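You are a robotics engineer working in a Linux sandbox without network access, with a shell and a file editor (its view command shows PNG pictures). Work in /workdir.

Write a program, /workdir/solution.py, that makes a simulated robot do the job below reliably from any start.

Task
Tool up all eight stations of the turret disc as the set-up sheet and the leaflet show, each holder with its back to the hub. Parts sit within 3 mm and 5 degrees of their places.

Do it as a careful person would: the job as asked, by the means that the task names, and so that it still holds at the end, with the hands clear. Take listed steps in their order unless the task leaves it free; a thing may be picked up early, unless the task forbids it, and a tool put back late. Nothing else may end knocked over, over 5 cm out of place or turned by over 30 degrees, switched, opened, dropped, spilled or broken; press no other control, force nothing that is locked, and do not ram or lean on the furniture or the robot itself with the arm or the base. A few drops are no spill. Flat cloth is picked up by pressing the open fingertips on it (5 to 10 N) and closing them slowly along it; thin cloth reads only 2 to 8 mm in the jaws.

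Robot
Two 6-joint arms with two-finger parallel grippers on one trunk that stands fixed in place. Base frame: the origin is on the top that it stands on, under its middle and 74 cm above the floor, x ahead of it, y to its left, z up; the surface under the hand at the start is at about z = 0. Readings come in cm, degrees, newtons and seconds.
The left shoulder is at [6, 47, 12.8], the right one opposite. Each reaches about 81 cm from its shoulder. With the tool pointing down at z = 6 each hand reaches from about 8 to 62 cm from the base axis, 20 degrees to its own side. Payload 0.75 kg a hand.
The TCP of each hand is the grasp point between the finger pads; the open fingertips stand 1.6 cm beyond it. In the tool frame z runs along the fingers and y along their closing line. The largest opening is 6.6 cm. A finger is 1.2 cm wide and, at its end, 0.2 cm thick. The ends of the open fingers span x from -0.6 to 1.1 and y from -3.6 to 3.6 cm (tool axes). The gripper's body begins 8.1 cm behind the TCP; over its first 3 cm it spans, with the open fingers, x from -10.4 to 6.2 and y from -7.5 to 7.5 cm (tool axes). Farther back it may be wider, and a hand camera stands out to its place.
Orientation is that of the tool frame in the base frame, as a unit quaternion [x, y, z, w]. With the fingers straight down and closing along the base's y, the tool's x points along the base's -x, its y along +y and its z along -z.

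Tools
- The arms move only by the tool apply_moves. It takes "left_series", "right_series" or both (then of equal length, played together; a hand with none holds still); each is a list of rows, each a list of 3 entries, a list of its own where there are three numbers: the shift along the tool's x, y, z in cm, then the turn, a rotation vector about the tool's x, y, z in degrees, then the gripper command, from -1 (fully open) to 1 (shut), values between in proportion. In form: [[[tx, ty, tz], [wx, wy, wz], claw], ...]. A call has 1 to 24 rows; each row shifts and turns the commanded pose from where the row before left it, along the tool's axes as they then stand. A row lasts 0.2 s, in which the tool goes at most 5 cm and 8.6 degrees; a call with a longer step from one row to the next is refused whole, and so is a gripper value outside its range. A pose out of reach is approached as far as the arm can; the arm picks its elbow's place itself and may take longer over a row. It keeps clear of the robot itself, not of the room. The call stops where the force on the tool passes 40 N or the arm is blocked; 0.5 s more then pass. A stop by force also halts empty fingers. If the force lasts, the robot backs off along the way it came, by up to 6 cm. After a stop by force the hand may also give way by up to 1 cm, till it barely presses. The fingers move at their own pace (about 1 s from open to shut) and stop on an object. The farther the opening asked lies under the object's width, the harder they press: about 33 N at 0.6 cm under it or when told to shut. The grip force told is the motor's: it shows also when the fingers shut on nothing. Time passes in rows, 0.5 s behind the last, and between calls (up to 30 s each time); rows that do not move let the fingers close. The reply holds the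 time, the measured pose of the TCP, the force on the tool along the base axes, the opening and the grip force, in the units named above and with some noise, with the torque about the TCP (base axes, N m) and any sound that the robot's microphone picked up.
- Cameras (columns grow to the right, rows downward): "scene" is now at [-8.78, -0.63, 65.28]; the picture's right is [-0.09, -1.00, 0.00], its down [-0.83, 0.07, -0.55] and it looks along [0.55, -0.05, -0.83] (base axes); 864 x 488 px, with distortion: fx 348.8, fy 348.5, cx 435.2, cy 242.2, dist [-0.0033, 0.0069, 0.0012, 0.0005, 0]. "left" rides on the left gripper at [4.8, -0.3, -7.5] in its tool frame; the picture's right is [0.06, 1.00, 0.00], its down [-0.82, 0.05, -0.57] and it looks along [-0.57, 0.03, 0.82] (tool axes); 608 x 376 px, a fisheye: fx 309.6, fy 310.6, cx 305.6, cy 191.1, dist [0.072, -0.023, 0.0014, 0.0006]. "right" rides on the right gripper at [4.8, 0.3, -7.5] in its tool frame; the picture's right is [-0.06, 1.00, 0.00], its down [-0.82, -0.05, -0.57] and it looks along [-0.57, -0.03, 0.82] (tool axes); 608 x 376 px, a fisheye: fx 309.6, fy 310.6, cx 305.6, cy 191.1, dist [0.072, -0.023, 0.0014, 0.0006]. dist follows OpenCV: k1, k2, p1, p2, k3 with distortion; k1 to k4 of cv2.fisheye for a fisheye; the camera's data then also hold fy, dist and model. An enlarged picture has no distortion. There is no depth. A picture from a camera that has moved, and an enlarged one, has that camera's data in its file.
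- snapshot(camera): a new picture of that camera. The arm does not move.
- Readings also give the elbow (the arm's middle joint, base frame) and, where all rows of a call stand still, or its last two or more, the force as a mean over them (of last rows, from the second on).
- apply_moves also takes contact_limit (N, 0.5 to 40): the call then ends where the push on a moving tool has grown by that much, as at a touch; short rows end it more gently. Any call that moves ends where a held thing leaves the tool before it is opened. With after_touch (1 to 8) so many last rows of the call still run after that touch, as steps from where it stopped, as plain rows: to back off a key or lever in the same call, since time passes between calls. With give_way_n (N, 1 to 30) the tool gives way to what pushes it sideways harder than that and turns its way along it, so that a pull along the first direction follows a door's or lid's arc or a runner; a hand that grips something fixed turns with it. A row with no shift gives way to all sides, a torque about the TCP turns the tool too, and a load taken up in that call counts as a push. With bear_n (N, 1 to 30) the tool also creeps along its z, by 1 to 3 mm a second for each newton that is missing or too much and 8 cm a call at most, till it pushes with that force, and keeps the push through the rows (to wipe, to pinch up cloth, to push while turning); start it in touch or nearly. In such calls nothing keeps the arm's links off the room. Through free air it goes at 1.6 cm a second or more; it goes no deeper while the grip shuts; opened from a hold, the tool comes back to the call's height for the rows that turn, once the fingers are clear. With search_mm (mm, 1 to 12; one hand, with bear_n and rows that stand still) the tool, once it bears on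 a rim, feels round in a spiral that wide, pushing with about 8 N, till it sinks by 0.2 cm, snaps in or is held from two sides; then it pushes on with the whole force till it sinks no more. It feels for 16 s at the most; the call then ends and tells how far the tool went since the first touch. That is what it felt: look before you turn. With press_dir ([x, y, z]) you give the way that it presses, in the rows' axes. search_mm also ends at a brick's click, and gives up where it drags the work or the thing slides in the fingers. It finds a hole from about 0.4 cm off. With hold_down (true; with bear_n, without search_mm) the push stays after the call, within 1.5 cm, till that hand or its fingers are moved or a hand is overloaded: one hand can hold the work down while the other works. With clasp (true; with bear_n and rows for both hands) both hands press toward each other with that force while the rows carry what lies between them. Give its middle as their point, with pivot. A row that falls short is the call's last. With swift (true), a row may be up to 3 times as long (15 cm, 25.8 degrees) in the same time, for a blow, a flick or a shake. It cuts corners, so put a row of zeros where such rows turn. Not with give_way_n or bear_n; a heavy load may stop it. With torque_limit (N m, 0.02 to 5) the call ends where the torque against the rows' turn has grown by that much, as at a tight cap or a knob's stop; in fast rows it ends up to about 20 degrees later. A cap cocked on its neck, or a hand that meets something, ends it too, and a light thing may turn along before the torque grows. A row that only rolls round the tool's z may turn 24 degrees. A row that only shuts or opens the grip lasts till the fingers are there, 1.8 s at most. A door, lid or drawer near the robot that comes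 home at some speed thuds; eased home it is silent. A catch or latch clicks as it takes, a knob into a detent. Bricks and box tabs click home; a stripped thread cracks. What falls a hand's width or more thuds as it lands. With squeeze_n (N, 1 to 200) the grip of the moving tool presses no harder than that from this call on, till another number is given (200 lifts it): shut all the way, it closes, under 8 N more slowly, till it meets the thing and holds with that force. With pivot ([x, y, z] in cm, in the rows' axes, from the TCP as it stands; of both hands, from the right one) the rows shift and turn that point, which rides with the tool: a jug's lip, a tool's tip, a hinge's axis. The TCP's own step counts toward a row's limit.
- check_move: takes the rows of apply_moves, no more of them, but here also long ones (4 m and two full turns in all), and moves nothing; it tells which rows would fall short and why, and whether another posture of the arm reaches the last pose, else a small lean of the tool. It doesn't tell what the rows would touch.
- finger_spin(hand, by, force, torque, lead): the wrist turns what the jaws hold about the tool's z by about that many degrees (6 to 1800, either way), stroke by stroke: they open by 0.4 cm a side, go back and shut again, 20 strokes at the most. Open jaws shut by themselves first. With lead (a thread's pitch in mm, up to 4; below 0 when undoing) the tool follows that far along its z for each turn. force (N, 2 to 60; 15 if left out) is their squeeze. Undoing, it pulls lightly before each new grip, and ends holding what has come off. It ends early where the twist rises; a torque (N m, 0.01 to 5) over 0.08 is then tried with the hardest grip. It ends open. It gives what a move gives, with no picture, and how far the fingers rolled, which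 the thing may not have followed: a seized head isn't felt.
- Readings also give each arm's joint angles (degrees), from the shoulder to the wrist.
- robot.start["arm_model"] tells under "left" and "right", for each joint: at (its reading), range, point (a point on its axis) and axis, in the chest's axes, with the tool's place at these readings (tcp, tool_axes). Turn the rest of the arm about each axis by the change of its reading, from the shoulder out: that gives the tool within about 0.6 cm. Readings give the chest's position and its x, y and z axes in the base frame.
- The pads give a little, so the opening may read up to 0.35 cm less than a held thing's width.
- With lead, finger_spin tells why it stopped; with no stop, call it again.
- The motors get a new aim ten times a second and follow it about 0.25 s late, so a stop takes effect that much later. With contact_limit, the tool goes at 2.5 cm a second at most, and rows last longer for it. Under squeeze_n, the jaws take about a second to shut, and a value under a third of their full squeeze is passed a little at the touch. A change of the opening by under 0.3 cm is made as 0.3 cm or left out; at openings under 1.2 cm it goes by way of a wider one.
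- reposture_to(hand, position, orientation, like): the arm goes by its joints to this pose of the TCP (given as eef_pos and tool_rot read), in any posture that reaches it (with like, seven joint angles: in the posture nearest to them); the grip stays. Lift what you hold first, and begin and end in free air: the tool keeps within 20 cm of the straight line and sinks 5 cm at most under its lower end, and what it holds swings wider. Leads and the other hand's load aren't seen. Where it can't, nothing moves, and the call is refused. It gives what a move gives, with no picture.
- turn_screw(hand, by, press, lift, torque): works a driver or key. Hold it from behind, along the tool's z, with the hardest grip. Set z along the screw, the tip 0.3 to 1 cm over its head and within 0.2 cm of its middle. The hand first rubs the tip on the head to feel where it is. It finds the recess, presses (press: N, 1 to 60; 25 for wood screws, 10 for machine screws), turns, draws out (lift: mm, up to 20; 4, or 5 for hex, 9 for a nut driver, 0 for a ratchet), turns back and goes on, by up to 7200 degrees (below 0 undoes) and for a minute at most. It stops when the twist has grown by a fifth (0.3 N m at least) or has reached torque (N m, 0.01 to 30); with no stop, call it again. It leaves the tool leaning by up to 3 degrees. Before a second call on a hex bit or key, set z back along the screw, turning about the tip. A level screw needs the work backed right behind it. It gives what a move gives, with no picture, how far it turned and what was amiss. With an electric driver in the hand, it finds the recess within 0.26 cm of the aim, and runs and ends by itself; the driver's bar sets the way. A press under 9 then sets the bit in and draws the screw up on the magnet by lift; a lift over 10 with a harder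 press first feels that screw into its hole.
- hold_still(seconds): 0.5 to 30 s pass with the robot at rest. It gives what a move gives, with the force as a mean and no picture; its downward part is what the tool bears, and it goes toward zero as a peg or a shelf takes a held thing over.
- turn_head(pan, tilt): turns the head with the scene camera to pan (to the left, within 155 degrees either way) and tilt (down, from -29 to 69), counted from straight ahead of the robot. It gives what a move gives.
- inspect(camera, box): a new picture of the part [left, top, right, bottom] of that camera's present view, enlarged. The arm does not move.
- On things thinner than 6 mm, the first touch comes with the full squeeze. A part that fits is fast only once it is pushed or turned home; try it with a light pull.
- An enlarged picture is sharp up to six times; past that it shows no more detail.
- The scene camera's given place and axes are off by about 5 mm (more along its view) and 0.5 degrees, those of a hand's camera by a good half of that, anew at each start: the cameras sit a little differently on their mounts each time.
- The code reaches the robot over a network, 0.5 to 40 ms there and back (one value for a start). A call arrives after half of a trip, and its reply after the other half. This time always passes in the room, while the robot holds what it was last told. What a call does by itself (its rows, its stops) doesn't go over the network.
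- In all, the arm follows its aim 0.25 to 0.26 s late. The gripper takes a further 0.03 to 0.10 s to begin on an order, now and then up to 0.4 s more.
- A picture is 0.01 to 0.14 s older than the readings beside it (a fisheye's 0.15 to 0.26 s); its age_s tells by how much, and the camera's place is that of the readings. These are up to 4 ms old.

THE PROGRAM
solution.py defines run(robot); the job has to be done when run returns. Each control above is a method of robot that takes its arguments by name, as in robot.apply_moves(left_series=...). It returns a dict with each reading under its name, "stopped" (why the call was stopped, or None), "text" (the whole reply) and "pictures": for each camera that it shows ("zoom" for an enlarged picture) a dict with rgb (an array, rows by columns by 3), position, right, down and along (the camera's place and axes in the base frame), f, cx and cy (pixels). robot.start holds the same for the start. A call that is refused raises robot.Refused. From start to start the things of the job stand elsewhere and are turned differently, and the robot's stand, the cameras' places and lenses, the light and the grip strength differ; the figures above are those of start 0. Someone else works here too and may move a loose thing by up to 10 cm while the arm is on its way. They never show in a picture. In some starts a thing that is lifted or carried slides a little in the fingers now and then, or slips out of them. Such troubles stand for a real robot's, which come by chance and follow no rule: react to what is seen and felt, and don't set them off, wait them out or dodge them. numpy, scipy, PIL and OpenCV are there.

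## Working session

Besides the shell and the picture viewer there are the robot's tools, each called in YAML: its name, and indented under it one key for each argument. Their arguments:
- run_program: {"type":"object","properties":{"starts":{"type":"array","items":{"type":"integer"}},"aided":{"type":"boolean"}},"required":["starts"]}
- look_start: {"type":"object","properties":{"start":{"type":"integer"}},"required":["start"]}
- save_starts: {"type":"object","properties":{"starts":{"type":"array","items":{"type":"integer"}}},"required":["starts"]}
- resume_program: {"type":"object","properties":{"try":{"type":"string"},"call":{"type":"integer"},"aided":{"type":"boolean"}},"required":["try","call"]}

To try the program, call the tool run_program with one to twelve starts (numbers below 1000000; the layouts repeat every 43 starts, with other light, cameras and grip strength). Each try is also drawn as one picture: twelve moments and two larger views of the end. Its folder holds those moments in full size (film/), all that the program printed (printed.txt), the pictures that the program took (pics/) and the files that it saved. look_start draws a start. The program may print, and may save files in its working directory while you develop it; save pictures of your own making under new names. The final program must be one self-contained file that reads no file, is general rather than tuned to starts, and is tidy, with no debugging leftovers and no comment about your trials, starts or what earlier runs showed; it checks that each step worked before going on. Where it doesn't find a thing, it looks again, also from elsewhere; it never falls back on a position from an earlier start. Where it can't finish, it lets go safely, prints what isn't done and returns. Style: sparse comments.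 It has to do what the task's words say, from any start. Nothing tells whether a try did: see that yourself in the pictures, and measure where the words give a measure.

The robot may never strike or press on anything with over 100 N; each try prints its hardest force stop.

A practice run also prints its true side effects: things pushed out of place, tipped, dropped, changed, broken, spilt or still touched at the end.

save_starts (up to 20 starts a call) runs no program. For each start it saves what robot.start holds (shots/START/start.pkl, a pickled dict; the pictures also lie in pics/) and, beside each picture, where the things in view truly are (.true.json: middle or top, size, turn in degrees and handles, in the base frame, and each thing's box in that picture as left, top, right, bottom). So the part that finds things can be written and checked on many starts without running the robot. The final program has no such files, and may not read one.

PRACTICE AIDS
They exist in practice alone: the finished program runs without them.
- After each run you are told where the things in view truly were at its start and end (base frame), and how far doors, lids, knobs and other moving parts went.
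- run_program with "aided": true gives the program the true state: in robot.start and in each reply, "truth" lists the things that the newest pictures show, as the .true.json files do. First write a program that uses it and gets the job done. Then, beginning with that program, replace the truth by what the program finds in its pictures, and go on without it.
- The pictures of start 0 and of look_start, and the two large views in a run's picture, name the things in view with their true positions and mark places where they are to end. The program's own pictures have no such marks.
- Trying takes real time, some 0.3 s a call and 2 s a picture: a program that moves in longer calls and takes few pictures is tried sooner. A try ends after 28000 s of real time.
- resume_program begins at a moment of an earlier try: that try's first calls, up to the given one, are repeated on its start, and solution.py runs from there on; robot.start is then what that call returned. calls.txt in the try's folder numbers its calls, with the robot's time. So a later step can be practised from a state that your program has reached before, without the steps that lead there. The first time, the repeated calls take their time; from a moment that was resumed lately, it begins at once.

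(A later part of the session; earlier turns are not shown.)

```bash
cd /workdir; cat src/d_vision.py; cat dev/dbg.py
```

```text
# ---------------------------------------------------------------- pictures

class View:
    """A hand camera's undistorted picture, with the place it was taken from."""

    def __init__(self, picture, arm, q, distance):
        self.rgb, self.f, self.centre = picture["rgb"], picture["f"], np.array([picture["cx"], picture["cy"]])
        self.size = np.array(self.rgb.shape[1::-1])
        self.arm, self.q, self.gap, self.others = arm, q, arm.gap, []
        self.grain = max(1, self.f / distance / 15)  # tolerances in pixels grow by this in close views
        self.place()
        dbg.view(self, picture)

    def place(self):
        self.T = self.arm.camera(self.q)
        self.own = self.arm.bodies(self.q, self.gap)
        self.own[0] = Thing(fingers_shape(round(self.gap * 10) / 10), self.own[0].T)

    def log(self):
        return cv2.GaussianBlur(4000 * np.log(self.rgb + np.float32(25)), (0, 0), 0.8).astype(np.uint16)

    def edge_maps(self):
        """For eight directions, at a smaller size: how surely an edge across that direction lies nearby."""
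        k = 0.5 / self.grain
        small = cv2.resize(self.log.astype(np.float32) / 100, None, fx=k, fy=k, interpolation=cv2.INTER_AREA)
        gx, gy = cv2.Sobel(small, -1, 1, 0) / 8, cv2.Sobel(small, -1, 0, 1) / 8
        xx, xy, yy = (gx * gx).mean(2), (gx * gy).mean(2), (gy * gy).mean(2)
        size, angle = np.sqrt(xx + yy), np.arctan2(2 * xy, xx - yy)
        strength = size ** 2 / (size ** 2 + 1.5 ** 2)
        maps = [strength * np.cos(angle - k * np.pi / 4).clip(0) ** 2 for k in range(8)]
        return np.array([255 * cv2.GaussianBlur(cv2.dilate(m, np.ones((3, 3))), (0, 0), 1) for m in maps], np.uint8)

    def tones(self):
        """Each pixel's redness, blueness and brightness."""
        r, g, b = np.log(cv2.GaussianBlur(self.rgb.astype(np.float32), (0, 0), 1) + 6).transpose(2, 0, 1)
        return np.dstack([r - g, b - g, (r + g + b) / 3])

    def hues(self):
        red, blue, light = (self.tones() - self.arm.table_tone).transpose(2, 0, 1)
        cool = blue - red / 2
        tests = [(red > 0.3) & (red > -1.2 * blue), blue < -0.22, (cool > 0.35) & (light > -1), (cool > 0.06) | (light < -1.5)]
        return np.select(tests, [RED, BRASS, BLUE, STEEL], TABLE).astype(np.uint8)

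    def pixels(self, P):
        return P[..., :2] / np.maximum(P[..., 2:], 0.5) * self.f + self.centre

    def project(self, P):
        return self.pixels(move(inv(self.T), P))

    def visible(self, P, things=()):
        u, eye = self.project(P), self.T[:3, 3]
        seen = ((u > 3) & (u < self.size - 4)).all(1)
        if not seen.any():
            return seen
        mid = P[seen].mean(0)
        ray, spread = mid - eye, norm(P[seen] - mid, axis=1).max()
        for thing, grow in [(t, 0.2) for t in self.own + self.others] + [(t, -0.02) for t in things]:
            c = move(thing.T, thing.shape.mid) - eye
            if norm(c - np.clip(c @ ray / (ray @ ray), 0, 1) * ray) < thing.shape.radius + spread + 0.3:
                back = inv(thing.T)
                seen[seen] = ~thing.shape.hides(move(back, eye), move(back, P[seen]), grow)
        return seen

    def edges(self, shape, T, things=()):
        """The shape's visible edge points, their pixels and their normals in the picture."""
        eye = move(inv(T), self.T[:3, 3])
        rows = shape.edges(eye)
        rows = rows[~shape.hides(eye, rows[:, 6:])]
        rows = rows[self.visible(move(T, rows[:, :3]), things)]
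        u = self.project(move(T, rows[:, :3]))
        t = unit(self.project(move(T, rows[:, :3] + 0.01 * rows[:, 3:6])) - u)
        n = np.c_[-t[:, 1], t[:, 0]]
        if len(u) > 1:
            # Two edges that nearly coincide would both claim the same line in the picture: the nearer one stays.
            away = norm(rows[:, :3] - eye, axis=1)
            spacing = self.f * shape.step / away.mean()
            i, j = cKDTree(u).query_pairs(0.6 * spacing + 3, output_type="ndarray").T
            double = ((np.abs((t[i] * t[j]).sum(1)) > 0.95) & (np.abs(((u[i] - u[j]) * n[i]).sum(1)) < 2 + self.grain)
                      & (norm(rows[i, :3] - rows[j, :3], axis=1) > 2.5 * shape.step))
            single = np.ones(len(u), bool)
            single[np.where(away[i] > away[j], i, j)[double]] = False
            rows, u, n = rows[single], u[single], n[single]
        return rows[:, :3], u, n

    def sample(self, image, P):
        u = self.project(P).round().astype(int).clip(0, self.size - 1)
        return image[u[..., 1], u[..., 0]]

    def scan(self, shape, T, offsets, things=(), most=160):
        """The summed edge evidence for the shape at T and each offset, and the number of points behind it."""
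        P, _, n = self.edges(shape, T, things)
        count = len(P)
        if count < 8:
            return np.zeros(len(offsets)), 0
        keep = np.linspace(0, count - 1, min(count, most)).astype(int)
        maps, back = self.edge_maps, inv(self.T)
        layer = np.round(np.arctan2(n[keep, 1], n[keep, 0]) * 8 / np.pi).astype(int) % 8
        P = move(back @ T, P[keep]).T.astype(np.float32)[:, None]
        x, y, z = P + (back[:3, :3] @ offsets.T).astype(np.float32)[..., None]
        f, cx, cy = np.float32(np.r_[self.f, self.centre + 0.5] * 0.5 / self.grain)
        scale = f / np.maximum(z, 0.5)
        col = (x * scale + cx).astype(np.int32).clip(0, maps.shape[2] - 1)
        row = (y * scale + cy).astype(np.int32).clip(0, maps.shape[1] - 1)
        return maps[layer, row, col].mean(1) * count / 255, count

    def probe(self, u, n, reach):
        """The offset of the likeliest edge along each normal, and its weight."""
        steps = np.arange(-reach - 2, reach + 3)
        t = np.c_[n[:, 1], -n[:, 0]]
        profile = 0
        for k in (-1.5, 0, 1.5):
            at = ((u + k * t)[:, None] + n[:, None] * steps[:, None]).astype(np.float32)
            profile = profile + cv2.remap(self.log, at, None, cv2.INTER_LINEAR, borderMode=cv2.BORDER_REPLICATE) / 300
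        slope = norm(profile[:, 2:] - profile[:, :-2], axis=2) / 2
        a, b, c = slope[:, :-2], slope[:, 1:-1], slope[:, 2:]
        weight = np.where((b > a) & (b >= c) & (b > 1), b / (b + 3), 0)
        best = np.arange(len(u)), (weight * np.exp(-0.5 * (steps[2:-2] / (0.6 * reach)) ** 2)).argmax(1)
        between = 0.5 * (a - c)[best] / np.minimum((a - 2 * b + c)[best], -1e-6)
        return steps[2:-2][best[1]] + between * (weight[best] > 0), weight[best]


class Fit:
    """A shape's pose refined on the edges in the views.

    It starts from T, which is trusted to within the spread: three shifts and three turns in the frame.
    """

    def __init__(self, views, shape, T, spread, things=(), frame=None, reaches=(12, 8, 5, 3)):
        frame = shift(move(T, shape.mid)) if frame is None else frame
        base, prior, d = inv(frame) @ T, np.diag(1 / np.square(spread)), np.zeros(6)
        self.T, self.score, self.count, self.worth, self.information = T, 0.0, 0, 0.0, 0 * prior
        for reach in reaches:
            found = []
            for view in views:
                P, u, n = view.edges(shape, frame @ twist(d) @ base, things)
                if len(P) >= 8:
                    slack = view.grain ** 0.6
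                    offset, weight = view.probe(u, n, round(reach * slack))
                    found.append((view, move(base, P), n / slack, ((u * n).sum(1) + offset) / slack, weight))
            if not found:
                return
            for step in range(3):
                scale, terms, D = max(0.7, reach / (2.5 + step)), [], twist(d)
                for view, P, n, goal, weight in found:
                    A, P = inv(view.T) @ frame, P @ D[:3, :3].T
                    C = move(A, P + d[:3])
                    slope = np.c_[n, -(n * C[:, :2]).sum(1) / C[:, 2]] / C[:, 2:] * view.f @ A[:3, :3]
                    terms.append(np.c_[slope, np.cross(P, slope), goal - (view.pixels(C) * n).sum(1), weight])
                terms = np.vstack(terms)
                J, miss, weight = terms[:, :6], terms[:, 6], terms[:, 7]
                w = 0.25 * weight / (1 + (miss / scale) ** 2) ** 2 / max(1, scale) ** 2
                self.information = J.T @ (J * w[:, None])
                d = d + np.linalg.solve(self.information + prior, J.T @ (w * miss) - prior @ d)
        self.T, self.count = frame @ twist(d) @ base, len(miss)
        self.score = float((weight * np.exp(-0.5 * (miss / 1.2) ** 2)).mean())
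        self.worth = self.count * shape.step * (self.score - 0.2)


def grid(span_x, span_y, step):
    x, y = (step * np.arange(-round(span / step), round(span / step) + 1) for span in (span_x, span_y))
    return np.array([[a, b, 0] for a in x for b in y])


def search(views, shape, poses, offsets, things=(), chance=0.3):
    """Each pose at its best offset, the best first, with its evidence beyond what chance would give."""
    found = []
    for T in poses:
        total = np.zeros(len(offsets))
        for view in views:
            evidence, count = view.scan(shape, T, offsets, things)
            total += evidence - chance * count
        found.append((total.max() * shape.step, shift(offsets[total.argmax()]) @ T))
    return sorted(found, key=lambda item: -item[0])


def refit(view, shape, T, guesses, offsets, spread, things, frame=None):
    """The fit from T, unless one from the guesses and offsets is clearly better."""
    first, *others = (Fit([view], shape, start, spread, things, frame)
                      for _, start in [(0, T)] + search([view], shape, guesses, offsets, things)[:3])
    return max([first] + [fit for fit in others if fit.worth > 1.06 * first.worth + 0.2], key=lambda fit: fit.worth)
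"""Development logging; stripped from the final program."""
import re, pickle, time, os, copy, glob
import numpy as np
np.set_printoptions(precision=2, suppress=True, linewidth=200)
class Dbg:
    def __init__(s): s.f=None; s.rec=[]; s.robot=None; s.n=0; s.t=0; s.quiet=True; s.truth=None
    def open(s,robot):
        s.f=open('log.txt','w'); s.robot=robot; s.quiet=False; s.w0=time.time()
    def __call__(s,*a):
        if s.f: print(f'[{s.t:4.0f} c{s.n} p{s.pics}]',*a,file=s.f,flush=True)
        elif not s.quiet: print(*a)
    pics=0
    def data(s,*a):
        if s.f: s.rec.append(copy.deepcopy(a))
    def view(s,v,picture):
        v.index=s.pics; v.truth=s.truth
    def true(s,*names):
        return [(t['centre'],t['yaw']) for t in s.things() if t['name'] in names]
    def things(s):
        t=s.truth or []
        return t['things'] if isinstance(t,dict) else t
    def true_near(s,c):
        T=[t for t in s.things() if t['name'] not in('leaflet','set-up sheet')]
        if not T: return ''
        t=min(T,key=lambda t:np.linalg.norm(np.array(t['centre'])-c)); return f"true {t['name'][:5]} {t['centre']} y{t['yaw']} t{t['tilt']}"
    def delta(s,A,B):
        import sol
        d=sol.untwist(sol.inv(A)@B); R=A[:3,:3]
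        return f"d{(R@d[:3]).round(2)}{np.degrees(R@d[3:]).round(1)}"
    def plan(s,p):
        import sol
        def h(x):
            if x.T is None: return x.arm.name
            t=x.T@x.grip; return f"{x.arm.name} w{x.width:.1f} lean{np.degrees(np.arccos(-t[2,2])):.0f} c{x.cost:.1f}"
        if p.first is None: return 'NONE'
        return f"cost {p.cost:.1f} {h(p.first)}"+(f" > {h(p.meeting.hold)}" if p.meeting else '' if p.goal.station else ' PARK')
    def draw(s,label,view,*items):
        if not s.f: return
        import cv2
        k=400/view.size.max(); im=cv2.resize(view.rgb[:,:,::-1],None,fx=k,fy=k,interpolation=cv2.INTER_AREA)
        for (shape,T),c in zip(items,((0,255,0),(0,255,255),(255,0,255))):
            for p in view.edges(shape,T)[1]: cv2.circle(im,tuple(int(x) for x in ((p+.5)*k-.5).round()),0,c,-1)
        os.makedirs('ov',exist_ok=True); cv2.imwrite(f'ov/{view.index:03d}_{label}.png',im)
        s.rec.append(('view',label,view.index,view.arm.name,view.q,view.gap,view.T,view.f,view.centre,view.grain,[T for _,T in items]))
    def dump(s,name,*obj):
        if not s.f: return
        class P(pickle.Pickler):
            def persistent_id(self,o):
                if o is s.robot: return 'robot'
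                if isinstance(o,np.ndarray) and o.ndim==3 and o.size>200000: return 'big'
                return None
        with open(name+'.pkl','wb') as f: P(f).dump(obj)
    def close(s):
        import resource
        pickle.dump(s.rec,open('rec.pkl','wb')); u=resource.getrusage(0)
        s('end: wall',round(time.time()-s.w0),'cpu',round(u.ru_utime+u.ru_stime),'MB',u.ru_maxrss//1024)
dbg=Dbg()
class Spy:
    def __init__(s,r): s._r=r; s.start=r.start; s.Refused=r.Refused
    def __getattr__(s,name):
        if name[0]=='_': raise AttributeError(name)
        def call(**kw):
            r=getattr(s._r,name)(**kw); dbg.n+=1; dbg.t=r.get('time_s',dbg.t)
            for l in r['text'].split('\n'):
                if l.strip() and not re.match(r'(left|right)[_ ](eef|tool_rot|wrist|moment|finger|grasp|joint|elbow|mean)|time_s|chest|head pan',l) and name not in('inspect','check_move'): dbg('      NOTE',name,l[:300])
            if r['pictures']: dbg.pics+=1; dbg.truth=r.get('truth')
            return r
        return call
def load(run,name):
    import cv2, sol
    class U(pickle.Unpickler):
        def persistent_load(self,i): return None
    obj=U(open(f'{run}/{name}.pkl','rb')).load(); files=sorted(glob.glob(f'{run}/pics/*zoom.png'))
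    def fix(o):
        if isinstance(o,sol.View):
            o.rgb=cv2.imread(files[o.index-1])[:,:,::-1].copy()
            o.__dict__.setdefault('grain',1)
            for k in [k for k,v in o.__dict__.items() if v is None and k!='truth']: del o.__dict__[k]
        elif isinstance(o,(list,tuple)):
            for x in o: fix(x)
    fix(obj); return obj
```

```bash
cd /workdir; cat src/e_cell.py src/f_finder.py
```

```text
# ---------------------------------------------------------------- the cell: moving about and finding the fixtures

LOOK_ABOVE_CENTRE = rad(22)
ROOM = 2.0  # kept on the way between places
FIXTURES = ("disc", "holder rack", "tool rack")


class Cell:
    def __init__(self, robot):
        self.robot, self.rng = robot, np.random.default_rng(0)
        self.arms = [Arm(robot, "left"), Arm(robot, "right")]
        self.fixed = {"post": Thing(HEAD_POST, pose())}
        self.fixed.update({arm.name: Thing(ARM_BASE, flat(*arm.shoulder[:2], 0)) for arm in self.arms})
        self.unknown = [Thing(block(12, 56, -62, 62, 0, 14), pose()), Thing(block(-2, 12, -35, 35, 0, 9), pose())]
        self.unknown += [Thing(STAND, flat(55, y, 0)) for y in (-42, 0, 42)]
        self.walls = [Thing(WALL, flat(0, y, 0)) for y in (-81, 81)]
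        self.parts = [Part(kind) for kind, numbers in STEPS for _ in numbers]
        self.stacks = {number: [] for number in range(1, 9)}
        self.sightings = []

    def other(self, arm):
        return self.arms[arm is self.arms[0]]

    def scene(self, but=()):
        """All that is known to stand on the table."""
        return list(self.fixed.values()) + [p for p in self.parts if p not in but and p.T is not None and not p.arm]

    def seat(self, number):
        stack = self.stacks[number]
        return stack[-1].T @ stack[-1].kind.mouth if stack else self.fixed["disc"].T @ station(number)

    def table_area(self):
        return self.fixed["disc"].T[:3, 3] - 6 * X, (32, 60)

    def on_table(self, P):
        return (np.abs(P - self.fixed["disc"].T[:3, 3])[:, :2] < [38, 62]).all(1)

    def top_at(self, place):
        for name, top in (("disc", DISC_TOP), ("holder rack", RACK_TOP), ("tool rack", RACK_TOP)):
            thing = self.fixed.get(name)
            if thing and thing.shape.distance(move(inv(thing.T), [[*place[:2], 3.2]]))[0] < 0:
                return top
        return 0.0

    def holes(self, kind):
        """Where such a part's frame lies in each of the racks' holes that take it."""
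        holders, tools = self.fixed["holder rack"].T, self.fixed["tool rack"].T
        if kind.is_drill:
            return [move(tools, [x, y, 0.4 + kind.depth]) for x, y, radius in DRILL_HOLES
                    if 0 < radius - kind.shank < 0.3]
        return [move(T, [x, y, RACK_TOP]) for T, holes in ((holders, HOLDER_HOLES), (tools, TOOL_HOLES))
                for x, y, radius in holes if 0.1 < radius - kind.shank < 0.3]

    def obstacles(self, arm, but=(), alone=False):
        things, other = self.scene(but) + self.unknown + self.walls, self.other(arm)
        if not alone:
            things += other.bodies()
            if other.load and other.load not in but:
                things.append(Thing(other.load.shape, other.tool() @ inv(other.grip)))
        return things

    # ------------------------------------------------------------ moving

    def route(self, arm, start, goal, things, gap, load):
        """Postures that lead from start to goal through free room, or None."""
        ends = np.array([start, goal])
        end_room, end_place = arm.clearance(ends, things, gap, load), arm.tool(ends)[:, :3, 3]

        def free(a, b):
            T = arm.tool(np.linspace(a, b, 5))
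            sweep = norm(np.diff(move(T, [[0, 0, 4], [-10, 0, -12], [0, 7, -9]]), axis=0), axis=2).max(1).sum()
            q = np.linspace(a, b, int(sweep / 1.5) + 2)
            for some in (q[2::5], q):
                if len(some):
                    away = norm(arm.tool(some)[:, None, :3, 3] - end_place, axis=2)
                    needed = (np.minimum(0.8 * end_room, end_room - 0.1) + 0.2 * away).min(1).clip(None, ROOM)
                    if (arm.clearance(some, things, gap, load) < needed).any():
                        return False
            return True

        def ways_out(q):
            yield q
            T = arm.tool(q)
            inward = unit((arm.shoulder - T[:3, 3]) * [1, 1, 0])
            for step in (3 * Z, 7 * Z, -6 * T[:3, 2], 7 * Z + 5 * inward, 13 * Z, 12 * Z + 10 * inward,
                         8 * Z - 8 * inward, 20 * Z + 8 * inward):
                via = arm.solve(shift(step) @ T)
                if not np.isnan(via[0]) and np.abs(via - q).max() < 1.2 and free(q, via):
                    yield via

        def length(path):
            return (np.abs(np.diff(path, axis=0)) * [3, 3, 2, 1, 1, 0.7]).max(1).sum()

        if free(start, goal):
            return [goal]
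        outs, ins = list(ways_out(start)), list(ways_out(goal))
        for a, b in sorted(itertools.product(outs, ins), key=lambda via: length([start, *via, goal]))[1:30]:
            if free(a, b):
                return [a, b, goal]
        for attempt in range(60):
            via = (start + goal) / 2 + self.rng.normal(size=6) * [0.4, 0.3, 0.3, 0.5, 0.4, 0.8] - [0, 0.4, 0, 0, 0, 0]
            via = via.clip(*arm.limits.T)
            a, b = outs[self.rng.integers(len(outs))], ins[self.rng.integers(len(ins))]
            if arm.clearance(via[None], things, gap, load)[0] > ROOM and free(a, via) and free(via, b):
                return [a, via, b, goal]
        return None

    def travel(self, arm, goal, but=()):
        load = arm.load and (arm.load.shape, arm.grip)
        path = self.route(arm, arm.q, goal, self.obstacles(arm, but), arm.gap, load)
        if path is None or not arm.allowed(path):
            dbg("   no way", arm.name, path is None, deg(arm.q).round(), deg(goal).round())
            return False
        arm.follow(path, 3.0 if load else 4.0)
        return True

    def park(self, arm):
        postures = [rad([waist * arm.side, -38, 105, 0, 75, 0]) for waist in (10, -10, 30)]
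        return any(np.abs(q - arm.q).max() < 0.1 for q in postures) or any(self.travel(arm, q) for q in postures)

    def viewpoints(self, arm, targets, distance, tilt=(0, 40), heading=(-180, 180), count=600):
        """Random postures that look at the targets, with the directions in which they look."""
        targets = np.atleast_2d(targets)[self.rng.integers(len(np.atleast_2d(targets)), size=count)]
        draw = [rad(self.rng.uniform(*limits, count)) for limits in (heading, tilt, (-180, 180))]
        R = rz(draw[0]) @ ry(np.pi - draw[1]) @ rz(draw[2])
        eye = targets - R[:, :, 2] * self.rng.uniform(*distance, (count, 1))
        q = arm.solve(pose(R @ rx(-LOOK_ABOVE_CENTRE), eye) @ inv(arm.mount))
        ok = ~np.isnan(q[:, 0])
        return q[ok], eye[ok], targets[ok]

    def go_and_look(self, arm, options, cost, radius, but=()):
        """Goes to the cheapest viewpoint that is free and has the target in sight."""
        q, eyes, targets = options
        cost = cost + 0.25 * (np.abs(q - arm.q) * [2, 2, 1.5, 1, 1, 1]).max(1)
        things, load = self.obstacles(arm), arm.load and (arm.load.shape, arm.grip)
        tries = 0
        for i in np.argsort(cost)[:120]:
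            if arm.clearance(q[i:i + 1], things, arm.gap, load)[0] < ROOM + 0.3:
                continue
            if any(t.shape.hides(move(inv(t.T), eyes[i]), move(inv(t.T), targets[i:i + 1]))[0]
                   for t in self.scene(but) + self.other(arm).bodies()):
                continue
            if self.travel(arm, q[i]):
                return self.look(arm, targets[i], radius)
            tries += 1
            if tries == 6:
                break
        raise Trouble(f"the {arm.name} arm finds no place to look from")

    def look(self, arm, target, radius):
        view = arm.look(target, radius)
        view.others = self.other(arm).bodies()
        return view

    # ------------------------------------------------------------ calibrating on the disc and the racks

    def sight(self, view, name, span=0.0, turns=(0,), heights=(0,)):
        """Looks for a fixture near where it is expected, and notes where the camera sees it."""
        thing = self.fixed[name]
        things = [part for part in self.scene() if isinstance(part, Part)]
        starts = [thing.T]
        if span:
            poses = [shift(z * Z) @ thing.T @ pose(rz(rad(a))) for a in turns for z in heights]
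            starts = [T for _, T in search([view], thing.shape, poses, grid(span, span, 0.5), things)[:4]]
        spread = [2, 2, 2, 0.15, 0.15, 0.15] if span else [0.4, 0.4, 0.4, 0.02, 0.02, 0.02]
        reaches = (20, 14, 9, 5, 3, 3) if span else (9, 6, 4, 3)
        fit = max((Fit([view], thing.shape, T, spread, things, view.T, reaches) for T in starts), key=lambda f: f.score)
        dbg("  sight", name, round(fit.score, 2), fit.count, untwist(inv(thing.T) @ fit.T).round(3))
        if fit.score < 0.3 or fit.count < 70:
            return None
        doubt = 4 * np.linalg.inv(fit.information + np.eye(6)) + np.diag(np.square([0.07] * 3 + [0.002] * 3))
        self.sightings.append((view.arm, view.q, name, inv(view.T) @ fit.T, np.linalg.cholesky(np.linalg.inv(doubt)).T))
        return fit.T

    def calibrate(self):
        """Fits both arms' errors and the fixtures' places to all sightings."""
        names = sorted({s[2] for s in self.sightings})
        groups = [[np.array(column) for column in zip(*((q, names.index(name), seen, root)
                                                        for a, q, name, seen, root in self.sightings if a is arm))]
                  for arm in self.arms]

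        def places(x):
            x = x[42:].reshape(-1, 3)
            return pose(rz(x[:, 2]), x * [1, 1, 0])

        def misses(x):
            out = [x[:42] / np.tile(Arm.ERROR_SPREAD, 2)]
            for arm, error, group in zip(self.arms, (x[:21], x[21:42]), groups):
                if group:
                    q, which, seen, root = group
                    d = untwist(inv(arm.camera(q, error)) @ places(x)[which] @ inv(seen))
                    r = (root @ d[..., None])[..., 0]
                    out.append((r / (1 + (r * r).sum(1, keepdims=True) / 20) ** 0.25).ravel())
            return np.concatenate(out)

        x = np.concatenate([arm.error for arm in self.arms]
                           + [[*self.fixed[n].T[:2, 3], yaw_of(self.fixed[n].T)] for n in names])
        x = least_squares(misses, x, method="lm", max_nfev=700).x
        self.arms[0].error, self.arms[1].error = x[:21], x[21:42]
        for name, T in zip(names, places(x)):
            self.fixed[name].T = T
        dbg("  cal rms", np.sqrt(np.mean(misses(x)[42:] ** 2)).round(2), x[42:].round(2))

    def face_station_one(self, view):
        """Turns the disc's frame so that its -x lies where the red triangle points."""
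        disc = self.fixed["disc"]
        P = grid(1.8, 1.8, 0.1) + HUB_TOP * Z
        sides = np.roll(TRIANGLE, 1, 0) - TRIANGLE
        inside = (np.cross(sides[:, None], P - TRIANGLE[:, None])[..., 2] > 0).all(0)
        match = []
        for k in range(8):
            c = view.sample(view.log, move(disc.T @ pose(rz(k * np.pi / 4)), P)) / 4000
            match.append(np.corrcoef(c[:, 0] - c[:, 2], inside)[0, 1])
        dbg("  triangle", np.round(match, 2))
        if not max(match) > 0.8:
            return False
        turned = pose(rz(np.argmax(match) * np.pi / 4))
        disc.T = disc.T @ turned
        self.sightings = [(a, q, n, seen @ turned if n == "disc" else seen, root) for a, q, n, seen, root in self.sightings]
        return True

    def study_disc(self, arm):
        """Looks at the disc from postures as unlike as can be, which brings out the arm's errors."""
        seen = []
        for _ in range(12):
            first = "disc" not in self.fixed
            target = np.array([34.0, 0, 9]) if first else move(self.fixed["disc"].T, 9 * Z)
            options = self.viewpoints(arm, target, (30, 38) if not seen else (23, 33), (0, 30 if not seen else 45))
            if seen:
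                cost = -np.min([norm((options[0] - q) * [2, 2, 1.5, 1.3, 1.3, 0.7], axis=1) for q in seen], 0)
            else:
                cost = 2 * norm(unit(options[1] - target)[:, :2], axis=1)
            view = self.go_and_look(arm, options, cost, 30 if not seen else 18)
            if first:
                self.fixed["disc"] = Thing(DISC, shift(target * [1, 1, 0]))
            if seen:
                T = self.sight(view, "disc", 6 if len(seen) < 3 else 3, range(-10, 11, 5), (-1.2, 0, 1.2))
            else:
                T = self.sight(view, "disc", 18 if first else 9, range(-20, 21, 5), (-3, -1.5, 0, 1.5, 3))
            if T is None:
                if first:
                    del self.fixed["disc"]
                continue
            if first:
                self.fixed["disc"].T = flat(*T[:2, 3], yaw_of(T))
            seen.append(view.q)
            self.calibrate()
            view.place()
            if len(seen) >= 5 and (arm is self.arms[1] or self.face_station_one(view)):
                return
        raise Trouble("the disc was not found")

    def find_rack(self, arm, name, shape, beside):
        guess = flat(*(self.fixed["disc"].T[:2, 3] + beside), 0)
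        for attempt in range(4):
            target = move(guess, 9 * Z)
            options = self.viewpoints(arm, target, (24, 32), (0, 30))
            view = self.go_and_look(arm, options, self.rng.uniform(0, 0.3, len(options[0])), 20 + 3 * attempt)
            self.fixed[name] = Thing(shape, guess)
            T = self.sight(view, name, 6 + 4 * attempt, range(-10 - 10 * attempt, 11 + 10 * attempt, 5))
            if T is not None:
                self.fixed[name].T = flat(*T[:2, 3], yaw_of(T))
                self.calibrate()
                return view
            del self.fixed[name]
        raise Trouble(f"the {name} was not found")

    def find_stand(self, arm, views):
        """Finds the leaflet's or the sheet's stand behind the rack, by the border of its paper."""
        x, y = self.fixed["disc"].T[:2, 3] + [28, 32 * arm.side]
        poses = [flat(x, y + dy, rad(yaw)) for yaw in range(-20, 21, 2) for dy in range(-16, 17, 8)]
        border = STAND.marks[:, :3]
        outward = 0.45 * unit(np.cross(STAND.marks[:, 3:6], [-26.5, 0, 9.65]))
        outward *= np.sign(((border - border.mean(0)) * outward).sum(1))[:, None]

        def contrast(T):
            inner, outer = move(T, border - outward), move(T, border + outward)
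            seen = np.array([view.visible(inner, self.scene()) & view.visible(outer, self.scene()) for view in views])
            step = np.array([(view.sample(view.log, inner) / 480 - view.sample(view.log, outer) / 480).mean(1)
                             for view in views])
            return ((step.clip(-1, 1) * seen).sum(0) / seen.sum(0).clip(1)).sum()

        for attempt in range(3):
            for heading in ((-35, -10), (10, 35)):
                options = self.viewpoints(arm, [50, 30 * arm.side, 15], (36, 46), (45, 70), heading, 1500)
                views.append(self.go_and_look(arm, options, self.rng.uniform(0, 0.2, len(options[0])), 44))
            found = search(views, STAND, poses, grid(9, 4, 0.4), self.scene(), 0.15)[:16]
            T = max(found, key=lambda item: item[0] + 1.5 * contrast(item[1]))[1]
            fit = Fit(views, STAND, T, [1, 1, 0.1, 0.005, 0.005, 0.05], self.scene(), reaches=(8, 5, 3))
            dbg("  stand", round(fit.score, 2), fit.count, round(contrast(fit.T)), fit.T[:2, 3], dbg.true("leaflet", "set-up sheet"))
            if fit.score > 0.22 and contrast(fit.T) > 15:
                self.fixed[arm.name + " stand"] = Thing(STAND, flat(*fit.T[:2, 3], yaw_of(fit.T)))
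                return
        raise Trouble("a stand behind the racks was not found")

    def learn_table_tone(self, arm, views):
        P = self.table_spots() * [1, 1, 0] + 0.1 * Z
        arm.table_tone = np.median(np.vstack([view.sample(view.tones(), P[view.visible(P, self.scene())])
                                              for view in views]), 0)

    def table_spots(self):
        """Points a little above the table and the fixtures, where a part may lie."""
        P = grid(27, 60, 3) + [29, 0, 2]
        for name, top in (("disc", HUB_TOP), ("holder rack", RACK_TOP), ("tool rack", RACK_TOP)):
            if name in self.fixed:
                thing = self.fixed[name]
                P[thing.shape.distance(move(inv(thing.T), P * [1, 1, 0] + 3.2 * Z)) < 0, 2] = top + 2
        for thing in self.fixed.values():
            P = P[thing.shape.distance(move(inv(thing.T), P)) > 0.8]
        return P

    def survey(self, arm, spots, views, most=9):
        """Adds views until each of the spots has been seen well twice."""
        def well(eyes):
            rays = spots - eyes[:, None]
            return (norm(rays, axis=2) < 44) & (unit(rays)[..., 2] < -0.55)

        def seen_in(view):
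            return well(view.T[None, :3, 3])[0] & view.visible(spots, self.scene())

        times = sum((seen_in(view) * 1 for view in views), np.zeros(len(spots)))
        for _ in range(most):
            want = np.choose(times.clip(0, 2).astype(int), [3, 1, 0])
            if not want.any():
                break
            q, eyes, targets = options = self.viewpoints(arm, spots[want > 0], (27, 36), (0, 42), count=1200)
            ahead = (unit(spots - eyes[:, None]) * unit(targets - eyes)[:, None]).sum(2) > np.cos(rad(27))
            gain = (ahead & well(eyes)) @ want
            if not len(gain) or gain.max() < 5:
                break
            view = self.go_and_look(arm, options, -2 * gain / gain.max(), 22)
            views.append(view)
            times += seen_in(view)
            dbg("  survey", arm.name, gain.max(), np.bincount(times.clip(0, 2).astype(int)))
            for name in FIXTURES:
                if name in self.fixed and view.visible(move(self.fixed[name].T, [[0, 0, 8]]))[0]:
                    self.sight(view, name, 1.5)

    def set_up(self):
        """Calibrates both arms, finds the fixtures and returns views of the whole table."""
        for arm in self.arms:
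            arm.sync()
            arm.jaws(1.0)
        self.park(self.arms[1])
        views = []
        for arm, rack in zip(self.arms, (("holder rack", HOLDER_RACK, (-2, 29)), ("tool rack", TOOL_RACK, (-3, -31)))):
            self.study_disc(arm)
            self.walls = [Thing(WALL, flat(0, self.fixed["disc"].T[1, 3] + y, 0)) for y in (-91, 91)]
            own, spots = [self.find_rack(arm, *rack)], self.table_spots()
            self.survey(arm, spots[spots[:, 1] * arm.side >= 0], own)
            self.calibrate()
            for view in own:
                view.place()
            self.find_stand(arm, list(own))
            self.learn_table_tone(arm, own)
            self.park(arm)
            views += own
        for view in views:
            view.place()
        self.unknown = []
        return views


# ---------------------------------------------------------------- finding the parts

SURE = 7.0  # the least worth of a match that is believed
Match = collections.namedtuple("Match", "worth kind T")


class Finder:
    """Finds parts in a set of views, by their colours and their edges."""

    def __init__(self, cell, views, but=()):
        self.cell, self.views, self.things = cell, views, cell.scene(but)
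        self.racks = [cell.fixed["holder rack"], cell.fixed["tool rack"]]

    def votes(self, view, P, hue):
        """1 where the view shows that hue, -1 where it shows bare table or rack, 0 where it can't tell."""
        votes = np.zeros(len(P))
        seen = view.visible(P, self.things)
        hues, eye = view.sample(view.hues, P[seen]), view.T[:3, 3]
        behind = eye + (P[seen] - eye) * (eye[2] - 0.1) / np.maximum(eye[2] - P[seen, 2:], 0.1)
        alike = [t for t in self.things if t not in self.racks and (t.kind.hue if isinstance(t, Part) else STEEL) == hue]
        plain = view.visible(behind, alike) & self.cell.on_table(behind) if len(behind) else True
        votes[seen] = 1.0 * ((hues == hue) & plain) - (hues <= BLUE)
        return votes

    def blobs(self, hue, centre, spans, most):
        """The places where the views agree on something of that hue."""
        P = grid(*spans, 0.7) + centre * [1, 1, 0]
        shape = [len(np.unique(P[:, axis])) for axis in (0, 1)]
        levels = []
        for z in (0.7, 1.7, 3.3, 5, 8.3):
            votes = np.array([self.votes(view, P + z * Z, hue) for view in self.views])
            total = (votes > 0).sum(0) ** 0.5 - (votes < 0).sum(0)
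            levels.append(cv2.blur(total.clip(0).reshape(shape), (3, 3)).ravel())
        strength, found = np.max(levels, 0) + 0.2 * np.sum(levels, 0), []
        while len(found) < most and strength.max() > 0.6:
            found.append(P[strength.argmax()])
            strength[norm(P - found[-1], axis=1) < 3.2] = 0
        return found

    def possible(self, kind, T):
        """Whether the part stays out of the table and the fixtures, but for its shank."""
        P = kind.shape.skin
        P = move(T, P[P[:, 2] > 0.8] if T[2, 2] > 0.9 else P)
        return P[:, 2].min() > -0.8 and all(t.shape.distance(move(inv(t.T), P)).min() > -0.9 for t in self.cell.fixed.values())

    def judge(self, kind, place):
        """The best views of the place, the things near it, and a function that fits and rates a part there."""
        P = grid(2, 2, 1) + place
        clear = np.array([view.visible(P, self.things).mean() / norm(view.T[:3, 3] - place) for view in self.views])
        views = [self.views[i] for i in np.argsort(-clear)[:3] if clear[i] > 0.3 * clear.max()]
        near = [t for t in self.things if t.shape.distance(move(inv(t.T), place[None]), 30)[0] < 25]
        patches = []
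        for view in views:
            eye = view.T[:3, 3]
            ray = unit(place - eye)
            across = unit(np.cross(ray, view.T[:3, 1]))
            P = place + grid(6, 6, 0.3) @ [across, np.cross(ray, across), ray]
            votes = self.votes(view, P, kind.hue)
            votes = np.maximum(2 * votes, 0.5 * votes) if kind.is_drill else votes  # drills are thin, and they mirror
            patches.append((eye, eye + 2 * (P[votes != 0] - eye), votes[votes != 0] * 0.09))

        def rate(T, spread):
            fit = Fit(views, kind.shape, T, spread, near, reaches=(7, 5, 3))
            back = inv(fit.T)
            area = sum(votes @ kind.shape.hides(move(back, eye), move(back, P)) for eye, P, votes in patches)
            worth = (0.5 * area + fit.worth) / max(1, len(views)) ** 0.5
            return Match(worth if self.possible(kind, fit.T) else 0, kind, fit.T)

        return views, near, rate

    def match(self, kind, place):
        """The likeliest pose of such a part near the place."""
        views, near, rate = self.judge(kind, place * [1, 1, 0] + (self.cell.top_at(place) + 3) * Z)
        if not views:
            return Match(0, kind, None)
        tops = {self.cell.top_at(place + step) for step in grid(2, 2, 2)}
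        poses = [shift(place * [1, 1, 0] + z * Z) @ T for z in tops for T in kind.rests]
        starts = search(views, kind.shape, poses, grid(2.4, 2.4, 0.3), near)[:10]
        holes = [hole for hole in self.cell.holes(kind) if norm((hole - place)[:2]) < 4]
        poses = [pose(rz(rad(yaw)), hole) for hole in holes for yaw in range(0, 360, 360 if kind.is_round else 10)]
        starts += search(views, kind.shape, poses, grid(0.3, 0.3, 0.3), near)[:4]
        level = best_match(rate(T, [0.4, 0.4, 0.15, 0.03, 0.03, 0.15]) for _, T in starts)
        about = shift(move(level.T, kind.shape.mid))
        poses = [about @ twist([0, 0, z, *rad(tilt) * rz(rad(way))[:, 0]]) @ inv(about) @ level.T
                 for z in (-0.4, 0.3, 1) for tilt in (8, 20) for way in range(0, 360, 45)]
        starts = search(views, kind.shape, poses, grid(1.2, 1.2, 0.3), near)[:3] + [(0, level.T)]
        leaning = best_match(rate(T, [0.4] * 3 + [0.15] * 3) for _, T in starts)
        best = leaning if 0.9 * leaning.worth > level.worth else level
        dbg("    match", kind.name, place[:2], len(views), round(best.worth, 1), describe(kind, best.T))
        return best

    def rated(self, kind, T):
        return self.judge(kind, move(T, kind.shape.mid))[2](T, [0.2, 0.2, 0.1, 0.02, 0.02, 0.03])

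    def accept(self, matches, wanted, least):
        """Takes matches for the wanted kinds, the best first; what one explains can't bear out another."""
        found = []
        while matches and best_match(matches).worth > least:
            best = best_match(matches)
            found.append(best)
            wanted.remove(best.kind)
            self.things.append(Part(best.kind, best.T))
            matches = [match for match in matches if match.worth > least and match.kind in wanted and match is not best
                       and clearance(match.kind.shape, match.T[None], best.kind.shape, best.T)[0] > -0.4]
            matches = [self.rated(match.kind, match.T) if norm((match.T - best.T)[:3, 3]) < 11 else match
                       for match in matches]
        return found

    def parts(self, kinds, centre, spans):
        """Up to one match for each entry of kinds."""
        wanted, matches = list(kinds), []
        found = self.accept([self.rated(kind, shift(hole)) for kind in kinds if kind.is_drill
                             for hole in self.cell.holes(kind) if (np.abs(hole - centre)[:2] < spans).all()], wanted, 2.5)
        for hue in (STEEL, RED, BRASS):
            alike = [kind for kind in wanted if kind.hue == hue]
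            for place in self.blobs(hue, centre, spans, 2 * len(alike) + 3) if alike else []:
                matches += [self.match(kind, place) for kind in dict.fromkeys(alike)]
        return found + self.accept(matches, wanted, SURE)


def best_match(matches):
    return max(matches, key=lambda match: match.worth)


def describe(kind, T):
    return f"at {move(T, kind.shape.mid).round(1)}, leaning {deg(np.arccos(T[2, 2])):.0f}, turned {deg(yaw_of(T)):.0f}"
```

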